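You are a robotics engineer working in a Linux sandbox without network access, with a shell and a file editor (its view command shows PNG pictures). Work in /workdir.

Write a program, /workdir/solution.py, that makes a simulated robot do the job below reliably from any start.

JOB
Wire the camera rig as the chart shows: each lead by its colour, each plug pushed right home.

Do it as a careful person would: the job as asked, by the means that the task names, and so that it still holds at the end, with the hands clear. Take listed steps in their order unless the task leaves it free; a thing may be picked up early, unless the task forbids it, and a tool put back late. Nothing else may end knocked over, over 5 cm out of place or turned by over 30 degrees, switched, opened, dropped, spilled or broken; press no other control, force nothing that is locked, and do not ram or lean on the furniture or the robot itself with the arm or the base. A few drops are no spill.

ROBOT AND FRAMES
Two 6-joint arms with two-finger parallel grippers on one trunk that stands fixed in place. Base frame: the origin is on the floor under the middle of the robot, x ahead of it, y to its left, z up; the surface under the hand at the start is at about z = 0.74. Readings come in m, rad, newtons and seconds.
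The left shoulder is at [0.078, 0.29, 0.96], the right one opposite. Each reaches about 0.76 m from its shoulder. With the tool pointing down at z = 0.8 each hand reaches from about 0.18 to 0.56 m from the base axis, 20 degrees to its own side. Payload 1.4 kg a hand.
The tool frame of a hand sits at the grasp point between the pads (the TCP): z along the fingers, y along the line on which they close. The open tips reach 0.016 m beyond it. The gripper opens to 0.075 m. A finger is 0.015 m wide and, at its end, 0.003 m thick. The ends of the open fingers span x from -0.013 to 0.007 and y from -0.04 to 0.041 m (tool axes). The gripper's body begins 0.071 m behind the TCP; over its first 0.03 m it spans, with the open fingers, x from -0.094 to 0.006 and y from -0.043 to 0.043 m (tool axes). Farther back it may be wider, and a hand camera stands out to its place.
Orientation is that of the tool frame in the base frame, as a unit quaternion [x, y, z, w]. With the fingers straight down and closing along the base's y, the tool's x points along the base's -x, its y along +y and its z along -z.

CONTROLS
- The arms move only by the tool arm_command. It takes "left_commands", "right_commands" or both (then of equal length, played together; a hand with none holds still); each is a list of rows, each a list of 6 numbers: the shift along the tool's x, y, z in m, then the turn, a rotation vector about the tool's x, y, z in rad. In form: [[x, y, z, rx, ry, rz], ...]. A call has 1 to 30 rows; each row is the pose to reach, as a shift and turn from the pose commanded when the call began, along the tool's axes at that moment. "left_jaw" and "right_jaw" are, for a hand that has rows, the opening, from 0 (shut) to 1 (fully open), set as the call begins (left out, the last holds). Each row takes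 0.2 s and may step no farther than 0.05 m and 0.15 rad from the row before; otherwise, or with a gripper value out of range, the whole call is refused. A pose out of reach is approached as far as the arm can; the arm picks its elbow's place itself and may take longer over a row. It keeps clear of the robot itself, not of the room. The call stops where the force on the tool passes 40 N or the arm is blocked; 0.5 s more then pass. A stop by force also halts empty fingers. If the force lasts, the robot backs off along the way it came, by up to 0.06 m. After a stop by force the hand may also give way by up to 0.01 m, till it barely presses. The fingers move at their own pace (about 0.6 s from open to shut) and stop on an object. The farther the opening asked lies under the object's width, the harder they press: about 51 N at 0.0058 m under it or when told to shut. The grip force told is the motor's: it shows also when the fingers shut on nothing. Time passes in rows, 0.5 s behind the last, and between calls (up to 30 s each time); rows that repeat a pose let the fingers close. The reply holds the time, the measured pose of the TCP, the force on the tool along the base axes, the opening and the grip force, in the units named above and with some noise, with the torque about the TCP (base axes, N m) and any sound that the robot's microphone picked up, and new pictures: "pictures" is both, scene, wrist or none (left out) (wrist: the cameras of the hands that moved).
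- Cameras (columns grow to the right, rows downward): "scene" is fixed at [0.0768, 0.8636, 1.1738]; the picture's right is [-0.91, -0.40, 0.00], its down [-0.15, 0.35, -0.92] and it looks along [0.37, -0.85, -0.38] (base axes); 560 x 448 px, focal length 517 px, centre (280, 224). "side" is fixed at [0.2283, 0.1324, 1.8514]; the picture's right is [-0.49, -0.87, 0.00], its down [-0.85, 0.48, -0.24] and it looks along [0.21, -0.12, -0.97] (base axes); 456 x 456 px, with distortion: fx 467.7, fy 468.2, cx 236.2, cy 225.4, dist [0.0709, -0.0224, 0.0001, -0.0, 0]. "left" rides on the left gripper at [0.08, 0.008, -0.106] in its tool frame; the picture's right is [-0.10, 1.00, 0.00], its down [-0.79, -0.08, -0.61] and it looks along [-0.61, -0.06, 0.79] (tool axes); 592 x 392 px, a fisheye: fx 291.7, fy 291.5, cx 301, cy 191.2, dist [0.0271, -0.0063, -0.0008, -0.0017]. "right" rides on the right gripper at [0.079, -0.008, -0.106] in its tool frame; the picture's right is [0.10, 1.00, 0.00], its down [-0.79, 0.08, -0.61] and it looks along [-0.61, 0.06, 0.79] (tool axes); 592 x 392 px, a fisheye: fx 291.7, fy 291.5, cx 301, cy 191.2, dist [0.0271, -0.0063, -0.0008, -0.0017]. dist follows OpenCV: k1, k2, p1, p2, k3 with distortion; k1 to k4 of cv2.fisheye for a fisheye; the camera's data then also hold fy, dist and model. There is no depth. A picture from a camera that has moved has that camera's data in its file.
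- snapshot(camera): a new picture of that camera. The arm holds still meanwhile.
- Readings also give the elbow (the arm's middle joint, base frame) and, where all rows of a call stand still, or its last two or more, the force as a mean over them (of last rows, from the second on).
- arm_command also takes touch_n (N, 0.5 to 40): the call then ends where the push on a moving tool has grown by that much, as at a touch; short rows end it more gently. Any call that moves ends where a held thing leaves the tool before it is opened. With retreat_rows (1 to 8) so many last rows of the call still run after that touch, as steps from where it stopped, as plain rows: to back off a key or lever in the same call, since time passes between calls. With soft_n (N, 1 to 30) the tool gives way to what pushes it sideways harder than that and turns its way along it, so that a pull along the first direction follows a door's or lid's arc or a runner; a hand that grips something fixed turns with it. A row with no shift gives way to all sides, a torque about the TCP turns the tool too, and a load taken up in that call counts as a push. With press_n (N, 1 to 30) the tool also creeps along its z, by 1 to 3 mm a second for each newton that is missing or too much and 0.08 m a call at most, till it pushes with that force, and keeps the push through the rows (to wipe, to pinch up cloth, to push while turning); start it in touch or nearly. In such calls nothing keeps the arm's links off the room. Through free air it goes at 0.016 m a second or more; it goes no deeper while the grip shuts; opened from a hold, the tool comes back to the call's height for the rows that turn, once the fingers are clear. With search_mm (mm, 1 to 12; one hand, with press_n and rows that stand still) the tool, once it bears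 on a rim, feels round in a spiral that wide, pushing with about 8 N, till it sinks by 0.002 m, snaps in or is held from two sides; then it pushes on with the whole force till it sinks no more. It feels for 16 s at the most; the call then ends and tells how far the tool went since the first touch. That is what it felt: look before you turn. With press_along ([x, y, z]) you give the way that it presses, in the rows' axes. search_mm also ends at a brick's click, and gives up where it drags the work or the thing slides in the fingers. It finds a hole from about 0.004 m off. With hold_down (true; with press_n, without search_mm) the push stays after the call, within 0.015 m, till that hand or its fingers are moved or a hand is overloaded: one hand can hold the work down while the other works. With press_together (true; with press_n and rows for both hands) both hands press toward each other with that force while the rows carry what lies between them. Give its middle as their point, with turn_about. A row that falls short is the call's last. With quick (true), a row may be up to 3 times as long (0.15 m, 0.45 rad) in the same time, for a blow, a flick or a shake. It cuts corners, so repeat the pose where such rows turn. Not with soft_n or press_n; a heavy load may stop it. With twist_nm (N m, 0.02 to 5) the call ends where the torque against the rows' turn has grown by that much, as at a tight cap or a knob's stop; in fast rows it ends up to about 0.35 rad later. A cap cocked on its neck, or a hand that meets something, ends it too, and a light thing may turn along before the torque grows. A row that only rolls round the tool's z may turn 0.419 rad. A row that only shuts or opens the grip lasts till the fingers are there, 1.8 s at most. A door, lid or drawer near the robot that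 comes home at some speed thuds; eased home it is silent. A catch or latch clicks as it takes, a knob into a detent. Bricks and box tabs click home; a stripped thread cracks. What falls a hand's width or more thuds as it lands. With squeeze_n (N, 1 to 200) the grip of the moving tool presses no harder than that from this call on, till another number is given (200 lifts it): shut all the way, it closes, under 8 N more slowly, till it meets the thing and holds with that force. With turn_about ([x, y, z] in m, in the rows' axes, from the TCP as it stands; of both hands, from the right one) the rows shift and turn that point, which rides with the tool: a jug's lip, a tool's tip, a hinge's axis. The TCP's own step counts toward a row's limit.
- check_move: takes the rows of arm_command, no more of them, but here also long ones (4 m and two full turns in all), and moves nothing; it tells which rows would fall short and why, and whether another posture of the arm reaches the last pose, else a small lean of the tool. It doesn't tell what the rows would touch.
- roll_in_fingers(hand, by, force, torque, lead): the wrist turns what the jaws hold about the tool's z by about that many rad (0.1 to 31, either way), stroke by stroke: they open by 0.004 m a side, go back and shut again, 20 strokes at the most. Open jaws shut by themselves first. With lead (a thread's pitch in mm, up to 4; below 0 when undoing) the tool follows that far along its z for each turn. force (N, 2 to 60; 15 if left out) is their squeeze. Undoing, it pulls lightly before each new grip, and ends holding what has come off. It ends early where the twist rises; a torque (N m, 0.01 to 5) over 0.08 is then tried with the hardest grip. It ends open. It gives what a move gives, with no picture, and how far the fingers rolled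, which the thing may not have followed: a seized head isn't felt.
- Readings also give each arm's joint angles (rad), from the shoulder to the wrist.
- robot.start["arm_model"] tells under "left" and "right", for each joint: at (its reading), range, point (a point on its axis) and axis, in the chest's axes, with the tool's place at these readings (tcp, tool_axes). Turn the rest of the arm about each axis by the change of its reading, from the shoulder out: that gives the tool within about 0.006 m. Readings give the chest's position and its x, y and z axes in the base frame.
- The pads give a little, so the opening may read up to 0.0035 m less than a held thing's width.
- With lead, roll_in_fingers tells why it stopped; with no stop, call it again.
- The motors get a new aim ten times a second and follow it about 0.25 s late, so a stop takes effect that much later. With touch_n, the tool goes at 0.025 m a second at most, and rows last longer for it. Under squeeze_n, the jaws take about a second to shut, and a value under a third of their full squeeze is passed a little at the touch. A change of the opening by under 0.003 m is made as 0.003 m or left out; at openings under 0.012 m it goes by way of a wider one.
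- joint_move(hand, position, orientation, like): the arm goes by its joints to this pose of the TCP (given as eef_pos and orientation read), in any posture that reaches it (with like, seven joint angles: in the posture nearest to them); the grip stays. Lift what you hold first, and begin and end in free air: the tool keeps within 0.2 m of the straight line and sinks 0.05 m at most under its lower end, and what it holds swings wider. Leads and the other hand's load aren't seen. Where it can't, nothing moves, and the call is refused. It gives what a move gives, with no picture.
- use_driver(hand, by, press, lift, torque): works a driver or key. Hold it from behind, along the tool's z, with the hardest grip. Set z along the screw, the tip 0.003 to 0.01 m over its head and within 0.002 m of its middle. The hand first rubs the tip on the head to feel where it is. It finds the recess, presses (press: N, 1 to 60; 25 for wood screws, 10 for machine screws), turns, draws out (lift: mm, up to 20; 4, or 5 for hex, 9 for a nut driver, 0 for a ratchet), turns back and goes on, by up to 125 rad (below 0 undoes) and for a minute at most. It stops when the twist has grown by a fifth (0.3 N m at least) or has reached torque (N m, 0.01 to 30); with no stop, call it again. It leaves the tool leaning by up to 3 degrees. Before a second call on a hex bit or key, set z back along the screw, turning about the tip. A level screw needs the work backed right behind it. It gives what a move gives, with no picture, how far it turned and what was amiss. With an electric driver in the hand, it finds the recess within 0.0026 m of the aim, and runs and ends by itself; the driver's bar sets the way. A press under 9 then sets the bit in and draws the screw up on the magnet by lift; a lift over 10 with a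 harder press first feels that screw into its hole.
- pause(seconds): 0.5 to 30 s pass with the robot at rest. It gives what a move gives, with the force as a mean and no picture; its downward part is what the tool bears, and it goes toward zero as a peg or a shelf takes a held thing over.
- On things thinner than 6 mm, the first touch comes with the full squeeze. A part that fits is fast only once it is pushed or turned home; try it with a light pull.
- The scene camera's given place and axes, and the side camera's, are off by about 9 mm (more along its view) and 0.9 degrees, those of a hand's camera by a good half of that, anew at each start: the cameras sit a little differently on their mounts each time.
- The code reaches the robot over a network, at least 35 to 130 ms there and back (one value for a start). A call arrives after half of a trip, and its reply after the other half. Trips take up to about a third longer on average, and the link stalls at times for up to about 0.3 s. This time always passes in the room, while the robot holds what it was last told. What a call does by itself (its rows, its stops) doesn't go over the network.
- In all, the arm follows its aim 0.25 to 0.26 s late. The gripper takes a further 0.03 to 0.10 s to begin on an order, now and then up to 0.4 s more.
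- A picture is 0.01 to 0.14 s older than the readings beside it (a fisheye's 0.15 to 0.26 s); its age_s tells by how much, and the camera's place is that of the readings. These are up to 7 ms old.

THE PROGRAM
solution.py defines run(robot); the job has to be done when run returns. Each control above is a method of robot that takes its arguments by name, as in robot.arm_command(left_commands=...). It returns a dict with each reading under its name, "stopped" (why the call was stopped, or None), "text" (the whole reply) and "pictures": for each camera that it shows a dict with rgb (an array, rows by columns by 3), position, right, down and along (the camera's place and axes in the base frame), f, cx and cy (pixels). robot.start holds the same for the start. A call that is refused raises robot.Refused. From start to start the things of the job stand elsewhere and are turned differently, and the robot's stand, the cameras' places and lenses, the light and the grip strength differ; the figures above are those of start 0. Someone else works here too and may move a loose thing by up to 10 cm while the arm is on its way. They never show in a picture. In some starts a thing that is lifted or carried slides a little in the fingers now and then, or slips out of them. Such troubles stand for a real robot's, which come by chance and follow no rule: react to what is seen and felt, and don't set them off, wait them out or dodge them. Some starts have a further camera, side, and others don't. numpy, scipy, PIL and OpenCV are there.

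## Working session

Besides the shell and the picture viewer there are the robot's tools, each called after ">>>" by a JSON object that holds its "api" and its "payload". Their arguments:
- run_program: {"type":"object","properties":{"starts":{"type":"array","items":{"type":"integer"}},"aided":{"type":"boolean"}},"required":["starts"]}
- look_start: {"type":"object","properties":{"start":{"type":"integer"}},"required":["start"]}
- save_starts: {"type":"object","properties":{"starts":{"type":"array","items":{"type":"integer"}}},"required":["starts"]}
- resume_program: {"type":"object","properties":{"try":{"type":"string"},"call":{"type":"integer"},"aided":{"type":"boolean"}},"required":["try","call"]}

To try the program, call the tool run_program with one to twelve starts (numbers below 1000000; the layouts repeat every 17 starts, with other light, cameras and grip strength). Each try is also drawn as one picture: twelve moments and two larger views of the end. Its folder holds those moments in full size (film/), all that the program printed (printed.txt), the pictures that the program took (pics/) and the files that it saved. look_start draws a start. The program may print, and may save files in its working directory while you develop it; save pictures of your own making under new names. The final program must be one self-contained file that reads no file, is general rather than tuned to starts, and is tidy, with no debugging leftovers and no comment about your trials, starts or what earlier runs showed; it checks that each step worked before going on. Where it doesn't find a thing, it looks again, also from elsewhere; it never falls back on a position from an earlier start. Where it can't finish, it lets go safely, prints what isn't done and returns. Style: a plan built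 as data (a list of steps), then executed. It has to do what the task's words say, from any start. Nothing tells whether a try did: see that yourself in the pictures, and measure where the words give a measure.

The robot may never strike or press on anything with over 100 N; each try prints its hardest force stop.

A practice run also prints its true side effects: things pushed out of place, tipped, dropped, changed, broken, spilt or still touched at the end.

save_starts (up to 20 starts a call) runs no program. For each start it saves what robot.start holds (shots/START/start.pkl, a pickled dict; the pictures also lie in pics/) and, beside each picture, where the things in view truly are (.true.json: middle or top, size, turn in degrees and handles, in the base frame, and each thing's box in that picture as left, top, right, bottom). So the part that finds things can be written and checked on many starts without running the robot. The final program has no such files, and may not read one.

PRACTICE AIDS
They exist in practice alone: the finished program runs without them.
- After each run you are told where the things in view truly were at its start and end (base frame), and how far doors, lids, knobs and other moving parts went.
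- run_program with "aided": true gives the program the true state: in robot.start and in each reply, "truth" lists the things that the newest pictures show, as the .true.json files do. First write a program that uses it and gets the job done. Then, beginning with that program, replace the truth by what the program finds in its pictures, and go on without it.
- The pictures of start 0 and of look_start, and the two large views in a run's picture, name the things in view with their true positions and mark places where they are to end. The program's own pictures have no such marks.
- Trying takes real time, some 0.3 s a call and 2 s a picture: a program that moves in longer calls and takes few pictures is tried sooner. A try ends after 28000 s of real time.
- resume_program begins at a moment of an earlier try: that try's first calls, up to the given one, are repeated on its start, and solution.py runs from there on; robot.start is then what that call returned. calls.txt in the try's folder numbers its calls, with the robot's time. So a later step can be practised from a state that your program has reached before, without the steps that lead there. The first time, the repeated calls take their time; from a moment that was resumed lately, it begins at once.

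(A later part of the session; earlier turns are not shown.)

```bash
cd /workdir && sed -n 1,470p lib.py
```

```text
"""Wires the camera rig: seven leads, fourteen plugs.

Everything is worked out in the rig's frame: the origin lies in the middle of the
devices' fronts at socket height, x points into the fronts, y to the left, z up.
"""
import copy
import itertools
import re

import cv2
import numpy as np
from scipy.ndimage import gaussian_filter1d
from scipy.spatial.transform import Rotation

MM = 0.001
DEG = np.pi / 180

# ------------------------------------------------------------------ geometry


def rotation(vector):
    return cv2.Rodrigues(np.asarray(vector, float))[0]


def skew(v):
    return np.array([[0, -v[2], v[1]], [v[2], 0, -v[0]], [-v[1], v[0], 0]])


class Pose:
    """A rigid frame: origin p and axes R (as columns)."""

    def __init__(self, p=(0, 0, 0), R=np.eye(3)):
        self.p, self.R = np.array(p, float), R

    def __matmul__(self, other):
        if isinstance(other, Pose):
            return Pose(self.p + self.R @ other.p, self.R @ other.R)
        return np.asarray(other) @ self.R.T + self.p

    def inv(self):
        return Pose(-self.R.T @ self.p, self.R.T)

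    def nudged(self, step):
        """Shifted by step[:3] and turned about its own origin by step[3:]."""
        return Pose(self.p + step[:3], rotation(step[3:]) @ self.R)

    def shifted(self, x=0.0, y=0.0, z=0.0):
        return Pose(self.p + (x, y, z), self.R)

    def minus(self, other):
        return np.r_[self.p - other.p, Rotation.from_matrix(self.R @ other.R.T).as_rotvec()]

    @property
    def yaw(self):
        return np.arctan2(-self.R[0, 1], self.R[1, 1])


def flat_pose(p, yaw=0.0):
    return Pose(p, rotation((0, 0, yaw)))


def tool_pose(p, yaw=0.0, tilt=0.0):
    """Fingers down and leaning forward by tilt, closing across the heading yaw."""
    return Pose(p, rotation((0, 0, yaw)) @ rotation((0, -tilt, 0)) @ np.diag([-1.0, 1.0, -1.0]))


class Lens:
    """The fisheye of a hand camera; points are in the camera's own axes."""

    def __init__(self, picture):
        self.f = np.array([picture["f"], picture.get("fy", picture["f"])])
        self.centre = np.array([picture["cx"], picture["cy"]])
        self.k = np.asarray(picture["dist"], float)

    def pixels(self, q):
        r = np.hypot(q[..., 0], q[..., 1]) + 1e-12
        t = np.arctan2(r, q[..., 2])
        s, k = t * t, self.k
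        bent = t * (1 + s * (k[0] + s * (k[1] + s * (k[2] + s * k[3]))))
        return q[..., :2] * (bent / r)[..., None] * self.f + self.centre

    def slopes(self, q):
        """How the pixels change with the points: n x 2 x 3."""
        here = self.pixels(q)
        return np.stack([(self.pixels(q + d) - here) / 1e-6 for d in np.eye(3) * 1e-6], -1)

    def motion_slopes(self, camera, points, pivot):
        """How the pixels of points change as they shift and turn about pivot: n x 2 x 6."""
        shift = self.slopes(camera.inv() @ points) @ camera.R.T
        return np.concatenate([shift, np.cross((points - pivot)[:, None], shift)], -1)


def sample(image, uv, mode=cv2.INTER_CUBIC):
    uv = np.asarray(uv, np.float32)
    if uv.ndim == 2:
        return cv2.remap(image, uv[:, None], None, mode)[:, 0]
    return cv2.remap(image, uv, None, mode)


def find_edges(image, uv, normals, reach):
    """Offset along each normal of the steepest fall of the image, and its strength.

    In an image of several channels any change counts as a fall.
    """
    t = np.arange(-reach - 2, reach + 2.01, 0.25)
    line = uv[:, None] + t[None, :, None] * normals[:, None]
    side = 0.7 * normals[:, None, ::-1] * [1, -1]
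    profile = sum(sample(image, line + k * side) for k in (-1, 0, 1)) / 3
    fall = -4 * gaussian_filter1d(profile, 2.0, axis=1, order=1)
    if fall.ndim == 3:
        fall = np.linalg.norm(fall, axis=2)
    i, rows = fall[:, 8:-8].argmax(1) + 8, np.arange(len(uv))
    a, b, c = fall[rows, i - 1], fall[rows, i], fall[rows, i + 1]
    offset = t[i] + 0.25 * np.clip(0.5 * (a - c) / np.minimum(a + c - 2 * b, -1e-6), -1, 1)
    return offset, np.where((i > 8) & (i < len(t) - 9), b, 0)


# ------------------------------------------------------------------- the rig

TABLE_Z = -41.8 * MM

# name: kind, y in mm, width of its lettering in mm
SOCKETS = {
    "NETWORK/LAN": ("lan", 386.5, 18.0),
    "RECORDER/LAN": ("lan", 296.5, 18.0),
    "RECORDER/CAM A": ("usb", 246.5, 28.45),
    "RECORDER/CAM B": ("usb", 196.5, 28.45),
    "CAMERA A/DATA": ("usb", 122.5, 23.5),
    "CAMERA A/SYNC": ("jack", 80.5, 24.2),
    "CAMERA B/DATA": ("usb", 17.5, 23.5),
    "CAMERA B/SYNC": ("jack", -24.5, 24.2),
    "TRIGGER/SYNC A": ("jack", -96.5, 32.8),
    "TRIGGER/SYNC B": ("jack", -141.5, 32.8),
    "TRIGGER/POWER": ("dc", -186.5, 32.7),
    "SUPPLY/TRIGGER": ("dc", -262.5, 34.7),
    "SUPPLY/LAMP": ("dc", -310.5, 25.4),
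    "LAMP/POWER": ("dc", -386.5, 32.7),
}
# name: y, z, width and height of its title in mm, light (1) or dark (-1) lettering
DEVICES = {
    "NETWORK": (386.5, 23.7, 53.2, 7.8, -1),
    "RECORDER": (246.5, 27.8, 81.5, 10.5, -1),
    "CAMERA A": (101.5, 27.9, 69.2, 9.7, 1),
    "CAMERA B": (-3.5, 27.9, 68.6, 9.7, 1),
    "TRIGGER": (-141.2, 27.8, 65.2, 10.5, -1),
    "SUPPLY": (-286.5, 27.8, 55.5, 10.5, -1),
    "LAMP": (-386.5, 27.9, 40.8, 10.7, -1),
}
HOLES = {"lan": (13.3, 9.5), "usb": (13.5, 6.0), "jack": (4.8,), "dc": (6.8,)}

# letter: advance, left and right bearing, in thousandths of the type size
GLYPHS = {
    "A": (722, 25, 25), "B": (722, 67, 44), "C": (722, 41, 24), "D": (722, 67, 42),
    "E": (667, 67, 38), "G": (778, 41, 57), "I": (278, 67, 67), "K": (722, 67, 10),
    "L": (611, 67, 30), "M": (833, 67, 67), "N": (722, 67, 67), "O": (778, 41, 41),
    "P": (667, 67, 33), "R": (722, 67, 20), "S": (667, 29, 36), "T": (611, 11, 11),
    "U": (722, 60, 62), "W": (944, 0, 0), "Y": (667, 17, 17), " ": (278, 0, 0),
}
KERNING = {" A": -37, "AT": -74, "TA": -74, "LY": -92}


def lettering(text):
    """The text in bold sans capitals, cropped to its ink."""
    strip, x = np.zeros((69, 100 * len(text)), np.float32), 0
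    for i, letter in enumerate(text):
        advance, left, right = GLYPHS[letter]
        if letter != " ":
            ink = np.zeros((160, 200), np.uint8)
            cv2.putText(ink, letter, (30, 120), cv2.FONT_HERSHEY_SIMPLEX, 3.0, 255, 14, cv2.LINE_AA)
            u, v, w, h = cv2.boundingRect(ink)
            a, b = round((x + left) / 10), round((x + advance - right) / 10)
            glyph = cv2.resize(ink[v:v + h, u:u + w], (b - a, 69), interpolation=cv2.INTER_AREA)
            strip[:, a:b] = np.maximum(strip[:, a:b], glyph / 255)
        x += advance + KERNING.get(text[i:i + 2], 0)
    inked = np.flatnonzero(strip.any(0))
    return strip[:, inked[0]:inked[-1] + 1]


def summit(scores):
    """Column, row and height of the best score, or None if it lies on the border."""
    _, top, _, (x, y) = cv2.minMaxLoc(scores)
    if not (0 < x < scores.shape[1] - 1 and 0 < y < scores.shape[0] - 1):
        return None
    n = scores[y - 1:y + 2, x - 1:x + 2].astype(float)
    mixed = (n[2, 2] + n[0, 0] - n[0, 2] - n[2, 0]) / 4
    curve = np.array([[n[1, 2] + n[1, 0] - 2 * top, mixed], [mixed, n[2, 1] + n[0, 1] - 2 * top]])
    if np.linalg.det(curve) <= 0:
        return None
    slope = np.array([n[1, 2] - n[1, 0], n[2, 1] - n[0, 1]]) / 2
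    dx, dy = np.clip(-np.linalg.solve(curve, slope), -1, 1)
    return x + dx, y + dy, top


class Front:
    """A drawing of the rig's front, cut into patches that can be found in pictures."""

    CELL, LEFT, TOP = 0.5, 450.0, 54.0
    SHAPE = (200, 1800)

    def __init__(self):
        self.patches = []
        fine = np.zeros((4 * self.SHAPE[0], 4 * self.SHAPE[1]), np.float32)
        for name, (y, z, width, height, shade) in DEVICES.items():
            self._write(fine, name, y, z, width, height, shade, -0.5)
        for name, (kind, y, width) in SOCKETS.items():
            device, label = name.split("/")
            height = 5.5 if label == "TRIGGER" else 6.7
            self._write(fine, label, y + 0.1, 13.0, width, height, DEVICES[device][4], 0.0)
            self._punch(fine, y, HOLES[kind])
        self.drawing = cv2.resize(fine, self.SHAPE[::-1], interpolation=cv2.INTER_AREA)
        self.points = np.array([patch[:3] for patch in self.patches]) * MM

    def _fine_place(self, y, z):
        return (self.LEFT - y) * 4 / self.CELL + 1.5, (self.TOP - z) * 4 / self.CELL + 1.5

    def _write(self, fine, text, y, z, width, height, shade, x):
        ink = lettering(text)
        (u, v), (rows, columns) = self._fine_place(y, z), ink.shape
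        su, sv = width * 4 / self.CELL / columns, height * 4 / self.CELL / rows
        warp = np.array([[su, 0, u - su * (columns - 1) / 2], [0, sv, v - sv * (rows - 1) / 2]])
        fine += shade * cv2.warpAffine(ink, warp, fine.shape[::-1])
        n = max(1, round(width / 13))
        for j in range(n):
            self.patches.append((x, y + width * (0.5 - (j + 0.5) / n), z, width / n / 2 + 1.5, height / 2 + 2))

    def _punch(self, fine, y, size):
        u, v = self._fine_place(y, 0.0)
        u0, v0 = int(u) - 80, int(v) - 60
        du, dv = np.meshgrid(np.arange(160) + u0 - u, np.arange(120) + v0 - v)
        half = np.array(size) * 2 / self.CELL + 0.5
        if len(size) == 1:
            hole = np.clip(half[0] - np.hypot(du, dv), 0, 1)
        else:
            hole = np.clip(half[0] - abs(du), 0, 1) * np.clip(half[1] - abs(dv), 0, 1)
        fine[v0:v0 + 120, u0:u0 + 160] -= hole
        self.patches.append((0.0, y, 0.0, size[0] / 2 + 3.5, size[-1] / 2 + 3.5))

    def match(self, view, camera, reach):
        """Rig points, the pixels where they are seen and weights, searched within reach mm."""
        rows, columns = self.SHAPE
        y, z = np.meshgrid(self.LEFT - (4 * np.arange(columns // 4) + 1.5) * self.CELL,
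                           self.TOP - (4 * np.arange(rows // 4) + 1.5) * self.CELL)
        uv = view.project(np.stack([0 * y, y, z], -1) * MM, camera).astype(np.float32)
        uv = cv2.resize(uv, (columns, rows))
        flat, free = sample(view.gray, uv), sample(view.open, uv, cv2.INTER_NEAREST)
        found, r = [], int(reach / self.CELL)
        for i, (_, y, z, half_w, half_h) in enumerate(self.patches):
            u, v = round((self.LEFT - y) / self.CELL), round((self.TOP - z) / self.CELL)
            a, b = int(half_w / self.CELL), int(half_h / self.CELL)
            su, sv = np.linalg.norm(uv[v, u + 1] - uv[v, u]), np.linalg.norm(uv[v + 1, u] - uv[v, u])
            if min(su, sv) < 0.55 * self.CELL or free[v - b:v + b + 1, u - a:u + a + 1].mean() < 0.97:
                continue
            pattern = self.drawing[v - b - 8:v + b + 9, u - a - 8:u + a + 9]
            pattern = cv2.GaussianBlur(pattern, (0, 0), 0.8 / su, sigmaY=0.8 / sv)[8:-8, 8:-8]
            window = flat[v - b - r:v + b + r + 1, u - a - r:u + a + r + 1]
            peak = summit(cv2.matchTemplate(window, pattern, cv2.TM_CCOEFF_NORMED))
            if peak and peak[2] > 0.6:
                found.append((i, y - (peak[0] - r) * self.CELL, z - (peak[1] - r) * self.CELL, peak[2]))
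        found = np.array(found).reshape(-1, 4)
        seen = view.project(np.c_[0 * found[:, 0], found[:, 1:3]] * MM, camera)
        return self.points[found[:, 0].astype(int)], seen, ((found[:, 3] - 0.5) / 0.4) ** 2

    def track(self, view, expected, spread, reaches=(8, 3, 2), start=None):
        """The camera's pose, its covariance and the number of patches that agree."""
        camera, prior, noise = start or expected, np.linalg.inv(spread), 0.3
        covariance, agreeing = spread, 0
        for reach in reaches:
            points, seen, weights = self.match(view, camera, reach)
            if len(points) < 4:
                return expected, spread, 0
            for turn in range(12):
                miss = view.project(points, camera) - seen
                slopes = -view.lens.motion_slopes(camera, points, camera.p)
                tolerance = 2 * max(noise, reach * 0.6 ** turn)
                w = weights / (1 + (miss ** 2).sum(1) / tolerance ** 2) ** 2 / noise ** 2
                covariance = np.linalg.inv(np.einsum("n,nik,nil->kl", w, slopes, slopes) + prior)
                pull = np.einsum("n,nik,ni->k", w, slopes, miss) + prior @ camera.minus(expected)
                camera = camera.nudged(-covariance @ pull)
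            agreeing = int((np.linalg.norm(view.project(points, camera) - seen, axis=1) < 0.6).sum())
        return camera, covariance, agreeing

    def guesses(self, view, camera):
        """Likely poses of the rig in the frame of camera, found by the devices' titles."""
        step, found = 3 * self.CELL, []
        drawing = cv2.GaussianBlur(self.drawing, (0, 0), 2.4)[::3, ::3]
        ys, zs = np.arange(0.7, -0.7, -step * MM), np.arange(0.88, 0.69, -step * MM)
        for x, yaw in itertools.product(np.arange(0.44, 0.70, 0.015), (0.0, -0.15, 0.15)):
            wall = flat_pose((x, camera.p[1], 0), yaw)
            grid = np.stack(np.broadcast_arrays(0.0, ys[None], zs[:, None]), -1)
            flat = sample(view.gray, view.project(wall @ grid, camera))
            for y, _, width, _, _ in DEVICES.values():
                u, a = round((self.LEFT - y) / step), int((width / 2 + 5) / step)
                scores = cv2.matchTemplate(flat, drawing[12:42, u - a:u + a + 1], cv2.TM_CCOEFF_NORMED)
                _, score, _, (column, row) = cv2.minMaxLoc(scores)
                origin = (0, ys[column + a] - y * MM, zs[row] - (self.TOP - 12 * step) * MM)
                found.append((score, wall @ Pose(origin)))
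        return [pose for _, pose in sorted(found, key=lambda item: -item[0])[:8]]


# --------------------------------------------------------------- the fingers

# Outline of a finger as the hand camera sees it: x, distance from the pad, z (tool axes).
FINGER = MM * np.array([[6.5, 21.5, -46.3], [6.3, 7.5, -12.3], [6.2, 2.6, 15.7], [5.5, 0.1, 15.0],
                        [-4.4, 0.0, 14.5], [-17.6, 0.1, 0.7], [-40.3, 1.6, -24.8]])
FINGER_ROOT = MM * np.array([[-90, 0, -70], [6, 10, -68]])
PALM = MM * np.array(list(itertools.product((-94, -45, 6), (-46, 0, 46), (-69, -110))), float)


def finger_points(points, width, side):
    return (points + [0, width / 2, 0]) * [1, side, 1]


def gripper_points(width):
    """A cloud of points that fills the fingers and the gripper's body."""
    finger = np.vstack([FINGER, FINGER_ROOT, FINGER[-3:] + [0, 0.003, 0]])
    return np.array([a + (b - a) * share
                     for corners in (finger_points(finger, width, 1), finger_points(finger, width, -1), PALM)
                     for a, b in itertools.combinations(corners, 2) for share in np.linspace(0, 1, 7)])


def finger_outline(width):
    """Points on both fingers' outlines and the outlines' directions there."""
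    points, directions = [], []
    for side in (1, -1):
        corners = finger_points(FINGER, width, side)
        for a, b, n in zip(corners[:-1], corners[1:], (8, 8, 1, 3, 4, 8)):
            points += [a + (b - a) * (i + 1) / (n + 1) for i in range(n)]
            directions += [side * (b - a) / np.linalg.norm(b - a)] * n
    return np.array(points), np.array(directions)


def outline_pixels(lens, mount, width):
    """Points on the fingers' outlines, their pixels and the pixels' inward normals."""
    points, directions = finger_outline(width)
    uv = lens.pixels(mount.inv() @ points)
    along = lens.pixels(mount.inv() @ (points + 1e-4 * directions)) - uv
    return points, uv, along[:, ::-1] * [1, -1] / np.linalg.norm(along, axis=1)[:, None]


def guess_mounts(shots, nominal):
    """The shifts of the camera that best put the dark fingers inside their outlines."""
    across, along = np.arange(-16, 16.1, 1.6) * MM, np.arange(-36, 36.1, 3) * MM
    shifts = np.array(list(itertools.product(across, across, along))) @ nominal.R.T
    scores = np.zeros(len(shifts))
    for picture, width in shots:
        lens, shade = Lens(picture), np.log(cv2.GaussianBlur(picture["rgb"][..., 2] + np.float32(5), (0, 0), 1.2))
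        points, _, inward = outline_pixels(lens, nominal, width)
        uv = lens.pixels(nominal.inv() @ (points - shifts[:, None]))
        outside, inside = (sample(shade, uv + k * inward, cv2.INTER_LINEAR) for k in (-3.5, 3.5))
        scores += np.clip(outside - inside, -0.4, 0.4).sum(1)
    return [nominal.shifted(*shift) for shift in shifts[np.argsort(-scores)[:5]]]


def refine_mount(shots, mount, nominal):
    prior = np.diag(1 / np.repeat([8 * MM, 0.008], 3) ** 2)
    for reach in (6, 4, 3, 2, 2):
        normal, pull, agreeing = prior.copy(), prior @ mount.minus(nominal), []
        for picture, width in shots:
            lens = Lens(picture)
            points, uv, inward = outline_pixels(lens, mount, width)
            offset, strength = find_edges(picture["rgb"][..., 2].astype(np.float32), uv, inward, reach)
            slopes = -np.einsum("ni,nik->nk", inward, lens.motion_slopes(mount, points, mount.p))
            w = (strength > 3) / (1 + (offset / (0.02 * reach ** 2 + 0.1 * reach)) ** 2) / 0.2 ** 2
            normal += slopes.T @ (w[:, None] * slopes)
            pull -= slopes.T @ (w * offset)
            agreeing.append((strength > 3) & (abs(offset) < 0.6))
        mount = mount.nudged(-np.linalg.solve(normal, pull))
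    return mount, float(np.mean(agreeing))


def fit_mount(shots, nominal):
    """The camera's true pose in the tool frame and how well it fits the fingers in (picture, opening) pairs."""
    return max((refine_mount(shots, guess, nominal) for guess in guess_mounts(shots, nominal)), key=lambda fit: fit[1])


# ------------------------------------------------------------------ pictures

TABLE_RGB = np.array([63.0, 90.0, 110.0])
# colour of a lead: its RGB where the table reads TABLE_RGB, and a mix of RGB that brings it out
PAINTS = {
    "white": ((164, 162, 147), (1.0, 0.0, -0.57)),
    "red": ((138, 46, 37), (1.0, -1.0, 0.0)),
    "green": ((48, 102, 57), (-0.5, 1.0, -0.6)),
    "yellow": ((148, 122, 29), (0.5, 0.5, -0.8)),
    "purple": ((70, 47, 88), (0.6, -1.0, 0.45)),
    "black": ((40, 42, 41), (0.0, -0.3, -0.5)),
    "orange": ((170, 93, 38), (0.9, 0.0, -0.6)),
}
COLOURS = list(PAINTS)
BARE = len(COLOURS)


def table_colour(rgb):
    """The median colour of the bluish table top in a picture, or None."""
    soft = cv2.GaussianBlur(rgb.astype(np.float32) + 1, (0, 0), 1.5)[::3, ::3]
    red, blue = np.log(soft[..., 0] / soft[..., 1]), np.log(soft[..., 2] / soft[..., 1])
    table = (abs(red + 0.36) < 0.17) & (abs(blue - 0.21) < 0.14) & (soft[..., 1] > 35)
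    return np.median(soft[table], 0) if table.sum() > 1500 else None


class View:
    """A hand camera's picture, balanced on the table's colour, with the gripper masked out."""

    def __init__(self, picture, mount, width, table):
        self.lens, self.camera, self.sighted = Lens(picture), None, False
        self.rgb = picture["rgb"].astype(np.float32) * np.float32(TABLE_RGB / table)
        self.gray = cv2.cvtColor(self.rgb, cv2.COLOR_RGB2GRAY)
        rows, columns = self.gray.shape
        self.free = np.zeros((rows, columns), np.uint8)
        cv2.circle(self.free, tuple(int(c) for c in self.lens.centre), 320, 1, -1)
        self.free[[0, -1]] = self.free[:, [0, -1]] = 0
        palm = cv2.convexHull(self.project(PALM, mount).astype(np.float32))[:, 0]
        finger = np.vstack([FINGER, FINGER_ROOT])
        for corners in [palm] + [self.project(finger_points(finger, width, side), mount) for side in (1, -1)]:
            cv2.fillPoly(self.free, [corners.round().astype(np.int32)], 0)
        self.free = cv2.erode(self.free, np.ones((5, 5), np.uint8))
        self.open, self._paint = self.free.copy(), None

    def cover(self, shape, pose):
        """Marks what a plug at pose hides."""
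        for part in shape.parts:
            seen = self.camera.inv() @ (pose @ part)
            if seen[:, 2].min() > 0.02:
                hull = cv2.convexHull(self.lens.pixels(seen).round().astype(np.int32))
                cv2.fillConvexPoly(self.open, hull, 0)
                cv2.polylines(self.open, [hull], True, 0, 7)

    def project(self, points, camera=None):
        return self.lens.pixels((camera or self.camera).inv() @ points)

    def paints_at(self, points):
        """The index of the colour seen at each point, or -1 where the gripper hides it."""
        uv = self.project(points)
        return np.where(sample(self.free, uv, cv2.INTER_NEAREST), sample(self.paint, uv, cv2.INTER_NEAREST), np.int8(-1))

    @property
    def paint(self):
        """For each pixel the index of the lead colour that it shows; BARE for the table."""
        if self._paint is None:
            soft = cv2.GaussianBlur(self.rgb, (0, 0), 0.7) + 1
            samples = np.array([PAINTS[c][0] for c in COLOURS] + [TABLE_RGB], np.float32)
            samples /= np.linalg.norm(samples, axis=1)[:, None]
            paint = (soft @ samples.T).argmax(2).astype(np.uint8)
            white, black = COLOURS.index("white"), COLOURS.index("black")
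            neutral = (paint == white) | (paint == black)
            paint[neutral] = np.where(soft[..., 1][neutral] > 75, white, black)
            block = np.ones((3, 3), np.uint8)
            core = cv2.morphologyEx(np.uint8(paint == black), cv2.MORPH_OPEN, block[:2, :2])
            paint[(cv2.dilate(core, block) > 0) & (paint == BARE) & (soft[..., 1] < 75)] = black
            self._paint = paint
        return self._paint


# ----------------------------------------------------------------- the plugs

# body length, width, height, rounding; boot length and end diameters; nose length, width, height (mm)
SHAPES = {
    "lan": (32, 17, 14, 2, 13, 8.5, 4.8, 11, 11.8, 8),
    "usb": (32, 17, 12, 2, 12, 8.3, 4.9, 8, 12, 4.5),
    "jack": (32, 13, 13, 0.8, 13, 8.6, 4.8, 12.5, 3.5, 3.5),
    "dc": (32, 13, 13, 0.8, 13, 8.6, 4.8, 8.5, 5.5, 5.5),
}


def ring(x, diameter, n=28):
    a = np.arange(n) * 2 * np.pi / n
    return np.c_[np.full(n, x), diameter / 2 * np.cos(a), diameter / 2 * np.sin(a)]


class Shape:
```

```bash
cd /workdir && sed -n 470,901p lib.py
```

```text
class Shape:
    """A kind of plug as three convex parts; its origin is the shoulder, x runs along the nose."""

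    def __init__(self, kind, size=None):
        length, width, height, r, boot, d0, d1, nose, nose_w, nose_h = np.array(size or SHAPES[kind]) * MM
        self.kind, self.round = kind, kind in ("jack", "dc")
        self.length, self.width, self.height, self.nose, self.boot = length, width, height, nose, boot
        signs = np.array(list(itertools.product((-1, 1), repeat=3)))
        if self.round:
            profile = ((0, 2), (0.3, 0.6), (1, 0))
            body = np.vstack([ring(x, width - cut * r) for inset, cut in profile
                              for x in (-inset * r, inset * r - length)])
            tip = np.vstack([ring(0, nose_w, 16), ring(nose, nose_w, 16)])
        else:
            bulges = np.array(list(itertools.product((0.0, 1.0), repeat=3))[1:])
            corner = np.array([length, width, height]) / 2 - r + r * bulges / np.linalg.norm(bulges, axis=1)[:, None]
            body = (signs[:, None] * corner).reshape(-1, 3) - [length / 2, 0, 0]
            tip = signs * np.array([nose, nose_w, nose_h]) / 2 + [nose / 2, 0, 0]
        self.parts = [body, np.vstack([ring(-length, d0), ring(-length - boot, d1)]), tip]

    def rear(self):
        """The same plug, cut down to its boot and the rear face of its body."""
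        rear = copy.copy(self)
        rear.parts = [self.parts[0][self.parts[0][:, 0] < 1.5 * MM - self.length], self.parts[1]]
        return rear

    def lying(self, x, y, yaw):
        return flat_pose((x, y, TABLE_Z + self.height / 2), yaw)

    def outline(self, view, pose, step=1.5):
        """Points and outward normals along the silhouette of body and boot."""
        hulls = []
        for part in self.parts[:2]:
            uv = view.project(pose @ part)
            order = cv2.convexHull(uv.astype(np.float32), returnPoints=False)[:, 0]
            corners = uv[order]
            sides = np.roll(corners, -1, 0) - corners
            lengths = np.linalg.norm(sides, axis=1) + 1e-9
            normals = sides[:, ::-1] * [1, -1] / lengths[:, None]
            normals *= np.sign(((corners - corners.mean(0)) * normals).sum())
            hulls.append((part[order], corners, sides, lengths, normals))
        found = []
        for k, (points, corners, sides, lengths, normals) in enumerate(hulls):
            run = np.r_[0, np.cumsum(lengths)]
            at = np.arange(step / 2, run[-1], step)
            i = np.searchsorted(run, at) - 1
            share = ((at - run[i]) / lengths[i])[:, None]
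            uv, ahead = corners[i] + share * sides[i], np.roll(points, -1, 0)
            keep = np.ones(len(at), bool) if k != 1 else points[i, 0] != ahead[i, 0]
            for m, other in enumerate(hulls):
                if m != k:
                    keep &= ((uv[:, None] - other[1]) * other[4]).sum(2).max(1) > 1.0
            local = points[i] + share * (ahead[i] - points[i])
            found.append(np.c_[local, normals[i]][keep])
        found = np.vstack(found)
        return pose @ found[:, :3], found[:, 3:]

    def fit(self, view, mix, expected, spread, reaches=(6, 4, 3, 2, 1.5, 1.5), start=None):
        """The plug's pose and the share of its outline that agrees; mix is the mix of RGB that brings it out."""
        pose, prior, agreeing = start or expected, np.linalg.inv(spread), 0.0
        contrast = view.rgb @ np.float32(mix)
        for reach in reaches:
            points, normals = self.outline(view, pose)
            uv = view.project(points)
            use = (sample(view.free, uv, cv2.INTER_NEAREST) > 0) if len(uv) else np.zeros(0, bool)
            if use.sum() < 15:
                return expected, 0.0
            points, normals, uv = points[use], normals[use], uv[use]
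            offset, strength = find_edges(contrast, uv, normals, reach)
            slopes = np.einsum("ni,nik->nk", normals, view.lens.motion_slopes(view.camera, points, pose.p))
            step, trust = np.zeros(6), np.clip((strength - 2) / 6, 0, 1)
            for tolerance in (reach, reach / 2, max(0.4, reach / 4)):
                w = trust / (1 + ((offset - slopes @ step) / tolerance) ** 2) ** 2 / 0.6 ** 2
                step = np.linalg.solve(slopes.T @ (w[:, None] * slopes) + prior,
                                       slopes.T @ (w * offset) - prior @ pose.minus(expected))
            pose = pose.nudged(step)
            agreeing = float(((abs(offset - slopes @ step) < 0.8) & (strength > 2.5)).mean())
        return pose, agreeing


class Ground:
    """A view laid flat, a millimetre to the cell, at the height of the lying plugs' axes."""

    LEVEL = TABLE_Z + 6.5 * MM

    def __init__(self, view):
        self.view, eye = view, view.camera.p
        self.xs, self.ys = np.arange(-450, 39) * MM, eye[1] + np.arange(-339, 339) * MM
        grid = np.stack(np.broadcast_arrays(self.xs[None], self.ys[:, None], self.LEVEL), -1)
        uv = cv2.resize(view.project(grid[1::3, 1::3]).astype(np.float32), None, fx=3, fy=3)
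        self.paint = sample(view.paint, uv, cv2.INTER_NEAREST)
        self.seen = sample(view.open, uv, cv2.INTER_NEAREST) > 0
        self.seen &= np.linalg.norm(grid - eye, axis=2) < 2.1 * (eye[2] - self.LEVEL)
        self.before_rig = grid[..., 0] < -0.011

    def cells(self, points):
        return (np.asarray(points)[..., :2] - (self.xs[0], self.ys[0])) / MM

    def shows(self, shape, pose):
        """Whether the whole of a plug that lies at pose is in view."""
        xs = np.linspace(-shape.length - shape.boot - 0.004, 0.002, 8)
        points = pose @ np.array([(x, y, 0) for x in xs for y in (-0.009, 0.009)])
        return sample(self.seen.view(np.uint8), self.cells(points), cv2.INTER_NEAREST).mean() > 0.9

    def plugs(self, colour, shape):
        """Where plugs of a colour seem to lie: (score, pose) pairs."""
        free = self.seen & self.before_rig
        own, table = free & (self.paint == COLOURS.index(colour)), free & (self.paint == BARE)
        inside = (own - 1.0 * table - 0.15 * (free & ~own & ~table)).astype(np.float32)
        outside = own.astype(np.float32)
        mass = cv2.GaussianBlur(outside, (0, 0), 5.0) - cv2.blur(outside, (45, 45))
        found = []
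        for _ in range(6):
            _, peak, _, (i, j) = cv2.minMaxLoc(mass)
            if peak < 0.3:
                break
            windows = [cv2.getRectSubPix(layer, (121, 121), (i, j)) for layer in (inside, outside)]
            spot = np.array([self.xs[i], self.ys[j], self.LEVEL])
            matches = sorted((self._match(shape, spot, yaw, windows) for yaw in np.arange(-180, 180, 10) * DEG),
                             key=lambda item: -item[0])
            opposite = next(item for item in matches if item[1].R[:, 0] @ matches[0][1].R[:, 0] < -0.5)
            score, pose = max(matches[0], opposite,
                              key=lambda item: item[0] + 0.07 * len(self.trail(colour, shape, item[1], 4)))
            cv2.circle(mass, (i, j), 12, 0, -1)
            if score > 0.45:
                found.append((score, pose))
                ends = self.cells(pose @ np.array([[0, 0, 0], [-shape.length, 0, 0]])).round().astype(int)
                cv2.line(mass, tuple(ends[0]), tuple(ends[1]), 0, 24)
        return found

    def trail(self, colour, shape, pose, most=14):
        """Poses along a plug's cord, from its boot on, each heading toward the plug."""
        point, heading, found = pose @ np.array([-shape.length - shape.boot, 0, 0]), pose.yaw, []
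        point[2], turns = TABLE_Z + 3 * MM, np.arange(-30, 31, 3) * DEG
        for _ in range(most):
            ways = np.c_[np.cos(heading + turns), np.sin(heading + turns), 0 * turns]
            paints = self.view.paints_at(point - ways[:, None] * np.arange(3, 25, 1.0)[:, None] * MM)
            shares = np.where(paints == COLOURS.index(colour), 1, 0.35 * (paints != BARE)).mean(1)
            best = (gaussian_filter1d(shares, 2.0, mode="constant") - 0.1 * turns ** 2).argmax()
            if shares[best] < 0.5:
                break
            point, heading = point - 6 * MM * ways[best], heading + turns[best]
            found.append(flat_pose(point, heading))
        return found

    def _match(self, shape, spot, yaw, windows):
        """The best place near spot for a plug that points along yaw, and its score."""
        middle, eye = shape.lying(0, 0, yaw) @ Pose((shape.length / 2, 0, 0)), self.view.camera.p
        masks = np.zeros((2, 101, 101), np.uint8)
        for mask, part in zip(masks, shape.parts):
            rays = middle.shifted(*spot[:2]) @ part - eye
            corners = ((eye + rays * ((self.LEVEL - eye[2]) / rays[:, 2:]) - spot)[:, :2] / MM + 50) * 16
            cv2.fillConvexPoly(mask, cv2.convexHull(corners.astype(np.int32)), 1, shift=4)
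        plug = masks[0] | masks[1]
        rim = np.float32(cv2.dilate(plug, np.ones((9, 9), np.uint8)) - plug)
        core = np.float32(cv2.erode(masks[0], np.ones((2, 2), np.uint8)) + 2 * (masks[1] > masks[0]))
        scores = cv2.matchTemplate(windows[0], core, cv2.TM_CCORR) - cv2.matchTemplate(windows[1], rim, cv2.TM_CCORR)
        _, score, _, (u, v) = cv2.minMaxLoc(scores / core.sum())
        return score, middle.shifted(spot[0] + (u - 10) * MM, spot[1] + (v - 10) * MM)


# ------------------------------------------------------------------ the arms

JOINTS = [0, 1, 3, 4, 5, 6]


class Chain:
    """An arm's kinematics in the base frame."""

    def __init__(self, start, side):
        model = start["arm_model"][side]
        chest = Pose(start["chest position"], np.array(start["chest axes"], float).T)
        self.rest = np.array(model["at"])[JOINTS]
        self.limits = np.array(model["range"])[JOINTS]
        self.points = chest @ np.array(model["point"])[JOINTS]
        axes = np.array(model["axis"])[JOINTS] @ chest.R.T
        self.axes = axes / np.linalg.norm(axes, axis=1)[:, None]
        tool = chest @ Pose(model["tcp"], np.array(model["tool_axes"]).T)
        self.tool = Pose(tool.p, Rotation.from_matrix(tool.R).as_matrix())

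    def forward(self, q):
        """The tool's pose and its Jacobian."""
        link, points, axes = Pose(), [], []
        for axis, point, angle in zip(self.axes, self.points, q - self.rest):
            points.append(link @ point)
            axes.append(link.R @ axis)
            turn = rotation(axis * angle)
            link = link @ Pose(point - turn @ point, turn)
        tool = link @ self.tool
        return tool, np.vstack([np.cross(axes, tool.p - np.array(points)).T, np.transpose(axes)])

    def inverse(self, pose, q):
        """Joint angles near q that come as close to pose as the arm can."""
        for _ in range(30):
            tool, slopes = self.forward(q)
            miss = pose.minus(tool)
            if abs(miss).max() < 1e-6:
                break
            step = np.linalg.solve(slopes.T @ slopes + 1e-5 * np.eye(6), slopes.T @ miss)
            q = np.clip(q + step * min(1, 0.3 / abs(step).max()), *self.limits.T)
        return q


class Hand:
    """One arm with its camera.

    The joints' readings are off by a steady bias and by play that changes as they move;
    a Kalman filter estimates both, and the base's pose in the rig's frame, from pictures.
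    """

    PLAY = np.array([2.0, 2.0, 2.0, 3.0, 2.5, 2.5]) * 1e-3
    BACKLASH = np.array([2.8, 1.1, 0.5, 0.5, 0.5, 0.5]) * 1e-3
    FRICTION = np.array([2.8, 13.0, 4.8, 5.0, 5.6, 3.5]) * 1e-3
    STIFFNESS = np.array([80.0, 80.0, 80.0, 10.0, 10.0, 10.0])

    def __init__(self, robot, side, front):
        self.robot, self.side, self.front = robot, side, front
        self.sign = 1 if side == "left" else -1
        self.chain = Chain(robot.start, side)
        self.q = self.motors = self.chain.rest
        self.state = np.zeros(12)
        self.spread = np.diag(np.r_[np.full(6, 0.035), self.PLAY, 0.03, 0.03, 0.02, 0.003, 0.003, 0.06] ** 2)
        self.base = Pose()
        self.sag, self.drag = np.zeros(6), self.FRICTION + self.BACKLASH
        self.lag_spread = np.array([np.diag([0.25 * drag, 0.3 * drag]) ** 2 for drag in self.drag])
        self.load, self.sounds, self.stopped, self.adrift = None, [], None, False
        self.read(robot.start)
        self.aim, self.commanded = self.q, self.chain.forward(self.q)[0]
        picture = robot.start["pictures"][side]
        axes = Rotation.from_matrix(np.array([picture[k] for k in ("right", "down", "along")]).T)
        self.mount = self.commanded.inv() @ Pose(picture["position"], axes.as_matrix())
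        self.table = TABLE_RGB

    def read(self, reply, aims=()):
        """Takes in the readings of a reply; aims tell the way that the motors went to get there."""
        self.reply = reply
        reading = Pose(reply[self.side + "_eef_pos"], Rotation.from_quat(reply[self.side + "_orientation"]).as_matrix())
        counts = np.array(reply[self.side + "_joint angles"])[JOINTS]
        tool, slopes = self.chain.forward(counts)
        weights = np.repeat([0.12 * MM, 0.0008], 3) ** -2
        normal = slopes.T @ (weights[:, None] * slopes) + np.eye(6) / 0.0006 ** 2
        motors = counts + np.linalg.solve(normal, slopes.T @ (weights * reading.minus(tool)))
        q, self.motors = self._follow(aims, motors), motors
        kept = np.r_[np.ones(6), np.exp(-abs(q - self.q) / 0.02 - 0.05), np.ones(6)]
        self.state = self.state * kept[:12]
        self.spread = self.spread * np.outer(kept, kept)
        self.spread[6:12, 6:12] += np.diag(self.PLAY ** 2 * (1 - kept[6:12] ** 2))
        self.spread[:6, :6] += np.eye(6) * 1e-5 * np.linalg.norm(q - self.q)
        self.q = q
        self.width = reply[self.side + "_gripper_width"]
        self.force = self.base.R @ reply.get(self.side + "_mean force", reply[self.side + "_contact_force"])

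    def _follow(self, aims, motors):
        """Where the links have come to, as they trail the motors by the gears' backlash."""
        path, friction, q = [self.motors], self.drag - self.BACKLASH, self.q
        for aim in aims:
            path.append(np.clip(path[-1], aim + self.sag - friction, aim + self.sag + friction))
        travel = np.cumsum(abs(np.diff(path, axis=0, prepend=path[:1])), 0)
        for place in (*(path + (motors - path[-1]) * travel / (travel[-1] + 1e-9)), motors):
            q = np.clip(q, place - self.BACKLASH, place + self.BACKLASH)
        return q

    @property
    def bias(self):
        return self.state[:6] + self.state[6:]

    @property
    def tool(self):
        """Where the fingers truly are, in the rig's frame."""
        return self.base @ self.chain.forward(self.q + self.bias)[0]

    def joints_for(self, pose, near=None):
        """Joint readings at which the fingers are at pose."""
        return self.chain.inverse(self.base.inv() @ pose, (self.q if near is None else near) + self.bias) - self.bias

    def _camera_model(self):
        """The camera's expected pose, and how it changes with the filter's state."""
        tool, slopes = self.chain.forward(self.q + self.bias)
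        camera = tool @ self.mount
        slopes[:3] -= skew(camera.p - tool.p) @ slopes[3:]
        slopes = np.vstack([self.base.R @ slopes[:3], self.base.R @ slopes[3:]])
        camera = self.base @ camera
        by_base = np.eye(6)
        by_base[:3, 3:] = -skew(camera.p - self.base.p)
        return camera, np.hstack([slopes, slopes, by_base])

    def view(self, picture):
        table = table_colour(picture["rgb"])
        self.table = self.table if table is None else table
        view = View(picture, self.mount, self.width, self.table)
        view.camera = self.tool @ self.mount
        return view

    def sight(self, view, least=6):
        """Corrects the filter by the rig's lettering in view; tells whether enough of it was found."""
        expected, slopes = self._camera_model()
        spread = slopes @ self.spread @ slopes.T
        camera, covariance, view.patches = self.front.track(view, expected, spread)
        view.sighted = view.patches >= least
        if view.sighted:
            gain = self.spread @ slopes.T @ np.linalg.inv(spread)
            for _ in range(3):
                step = gain @ camera.minus(self._camera_model()[0])
                self.state, self.base = self.state + step[:12], self.base.nudged(step[12:])
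            self.spread = self.spread - gain @ (spread - covariance) @ gain.T
        view.camera = self.tool @ self.mount
        return view.sighted

    def find_rig(self, view):
        """Looks for the rig anywhere in view; tells whether it was found."""
        loose, best = np.diag(np.repeat([0.03, 0.05], 3) ** 2), (0, None)
        for rig in self.front.guesses(view, view.camera):
            camera, _, patches = self.front.track(view, rig.inv() @ view.camera, loose, (8, 8, 4, 2))
            best = max(best, (patches, camera), key=lambda item: item[0])
        if best[0] < 16:
            return False
        self.base = Pose(best[1].p - view.camera.p)
        _, slopes = self._camera_model()
        gain = self.spread @ slopes.T @ np.linalg.inv(slopes @ self.spread @ slopes.T)
        for _ in range(5):
            step = gain @ best[1].minus(self._camera_model()[0])
            self.state, self.base = self.state + step[:12], self.base.nudged(step[12:])
        if not self.sight(view):
            self.state, self.base = np.zeros(12), Pose()
        return view.sighted

    def reaches(self, pose, margin=0.01):
        """Whether the arm reaches pose with some room to spare, clear of the trunk and the other arm."""
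        wrist = self.base.inv() @ pose @ np.array([0.05, 0, -0.16])
        if wrist[0] < 0.215 or self.sign * wrist[1] < -0.13:
            return False
        outward = pose.p - self.base @ self.chain.points[1]
        far = pose.shifted(*(margin * outward / np.linalg.norm(outward)))
        q = self.joints_for(far, self.chain.rest)
        miss = far.minus(self.base @ self.chain.forward(q + self.bias)[0])
        return abs(miss).max() < 1e-4 and abs(q[:, None] - self.chain.limits).min() > 0.06

    def send(self, aims, jaw=None, look=False, free=0, **options):
        """Plays joint aims as rows, the first free of them in free air; gives the view at their end if look is set."""
        rows, last = [], self.commanded
        longest = np.array([0.048, 0.145]) * (3 if options.get("quick") else 1)
        for k, aim in enumerate(aims):
            span = self.chain.forward(aim)[0].minus(last)
            n = max(1, int(np.ceil((np.linalg.norm(span.reshape(2, 3), axis=1) / longest).max())))
            rows += [(last.nudged(span * (i + 1) / n), k) for i in range(n)]
            last = rows[-1][0]
        if jaw is not None:
            options[self.side + "_jaw"] = float(np.clip(jaw / 0.075, 0, 1))
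        self.stopped = None
        while rows and not self.stopped:
            part, rows = rows[:30], rows[30:]
            options[self.side + "_commands"] = [(self.commanded.inv() @ pose).minus(Pose()).tolist() for pose, _ in part]
            reply = self.robot.arm_command(pictures="wrist" if look and not rows else "none", **options)
            self.aim, self.commanded, self.stopped = aims[part[-1][1]], part[-1][0], reply["stopped"]
            self.read(reply, [aims[k] for _, k in part if k < free and not self.stopped])
            self.sounds += re.findall(r"[a-z]+", str(reply.get("heard", "")))
        if self.stopped:
            self.aim, self.commanded, self.adrift = self.motors, self.chain.forward(self.motors)[0], True
        if look:
            pictures = (self.robot.snapshot(camera=self.side) if rows else reply)["pictures"]
            return self.view(pictures[self.side])

    def resync(self):
        """A stop leaves the commanded pose known only roughly; this sets it anew. The hand must be in free air."""
        if self.adrift:
            self.adrift = False
            self.read(self.robot.joint_move(
                hand=self.side, position=self.commanded.p.tolist(), like=list(self.reply[self.side + "_joint angles"]),
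                orientation=Rotation.from_matrix(self.commanded.R).as_quat().tolist()))

    def heard(self, *sounds):
        """Whether one of these sounds came since they were last asked for."""
        before, self.sounds = self.sounds, [sound for sound in self.sounds if sound not in sounds]
        return before != self.sounds

    def lead_for(self, force, point):
        """How far the joints' aims must lead for the tool to press with force at point."""
        tool, slopes = self.chain.forward(self.q + self.bias)
        force, arm = self.base.R.T @ force, self.base.inv() @ point - tool.p
        return slopes.T @ np.r_[force, np.cross(arm, force)] / self.STIFFNESS

    def _lines(self, waypoints, slow=0):
        """Joint readings along straight lines through poses, leg by leg; the last legs, slow of them, go gently."""
        legs, last = [[self.q]], self.tool
        for i, pose in enumerate(waypoints):
            span, leg = pose.minus(last), legs[-1][-1:]
            stride = 0.005 if i >= len(waypoints) - slow else 0.035
            n = int(np.ceil(max(np.linalg.norm(span[:3]) / stride, np.linalg.norm(span[3:]) / 0.1, 1)))
            for k in range(1, n + 1):
                leg.append(self.joints_for(last.nudged(span * k / n), leg[-1]))
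            legs.append(leg[1:])
            last = pose
        return legs

    def _led(self, path):
        """Aims that lead each joint by its friction along a path of readings."""
        return [q - self.sag + np.clip((q - before) / 5e-4, -1, 1) * self.drag for before, q in zip(path, path[1:])]

    def _play(self, aims, press=None, hold=2, **options):
        """Plays aims in free air and stays at the last; press is a further lead on the joints there."""
        rows = aims + ([] if press is None else [aims[-1] + press / 2, aims[-1] + press])
        return self.send(rows + rows[-1:] * hold, free=len(aims), **options)

    def move(self, *waypoints, slow=0, press=None, **options):
        """Goes in straight lines through poses."""
        legs = self._lines(waypoints, slow)
        path = sum(legs, [])
        view = self._play(self._led(path), press, **options)
        if press is None and not self.adrift:
            moved = (abs(path[-1] - legs[-2][-1]) > 0.008) & (abs(path[-1] - path[-2]) > 5e-4)
            self._learn(self.aim - self.q, np.sign(path[-1] - path[-2]), moved)
        return view

    def land(self, *waypoints, press=None):
        """Takes a run at the last, short leg, so that the play of every joint is taken up the same way each time."""
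        path = sum(self._lines(waypoints[:-2]), [])
        start, goal = (self.joints_for(pose, path[-1]) for pose in waypoints[-2:])
        way = np.where(goal > start, 1, -1)
        swing = start - way * np.maximum(abs(goal - start), 0.007)
        aims = self._led(path) + [swing - self.sag - way * self.drag] * 2
        aims += [start + (goal - start) * share - self.sag + way * self.drag for share in (0, 0, 1 / 3, 2 / 3, 1)]
        return self._play(aims, press, look=True)

    def _learn(self, lag, way, moved):
        """Adapts the sag and friction of the joints that moved to how far they lag."""
        for j in np.flatnonzero(moved):
            slope, spread = np.array([-1.0, way[j]]), self.lag_spread[j] + np.diag([3e-4, 2e-4]) ** 2
            doubt = np.sqrt(slope @ spread @ slope + 0.003 ** 2)
            gain = spread @ slope / doubt ** 2
            step = gain * np.clip(lag[j] - slope @ (self.sag[j], self.drag[j]), -2 * doubt, 2 * doubt)
            self.sag[j], self.drag[j] = self.sag[j] + step[0], max(self.drag[j] + step[1], self.BACKLASH[j] + 0.001)
            self.lag_spread[j] = spread - np.outer(gain, slope @ spread)
```

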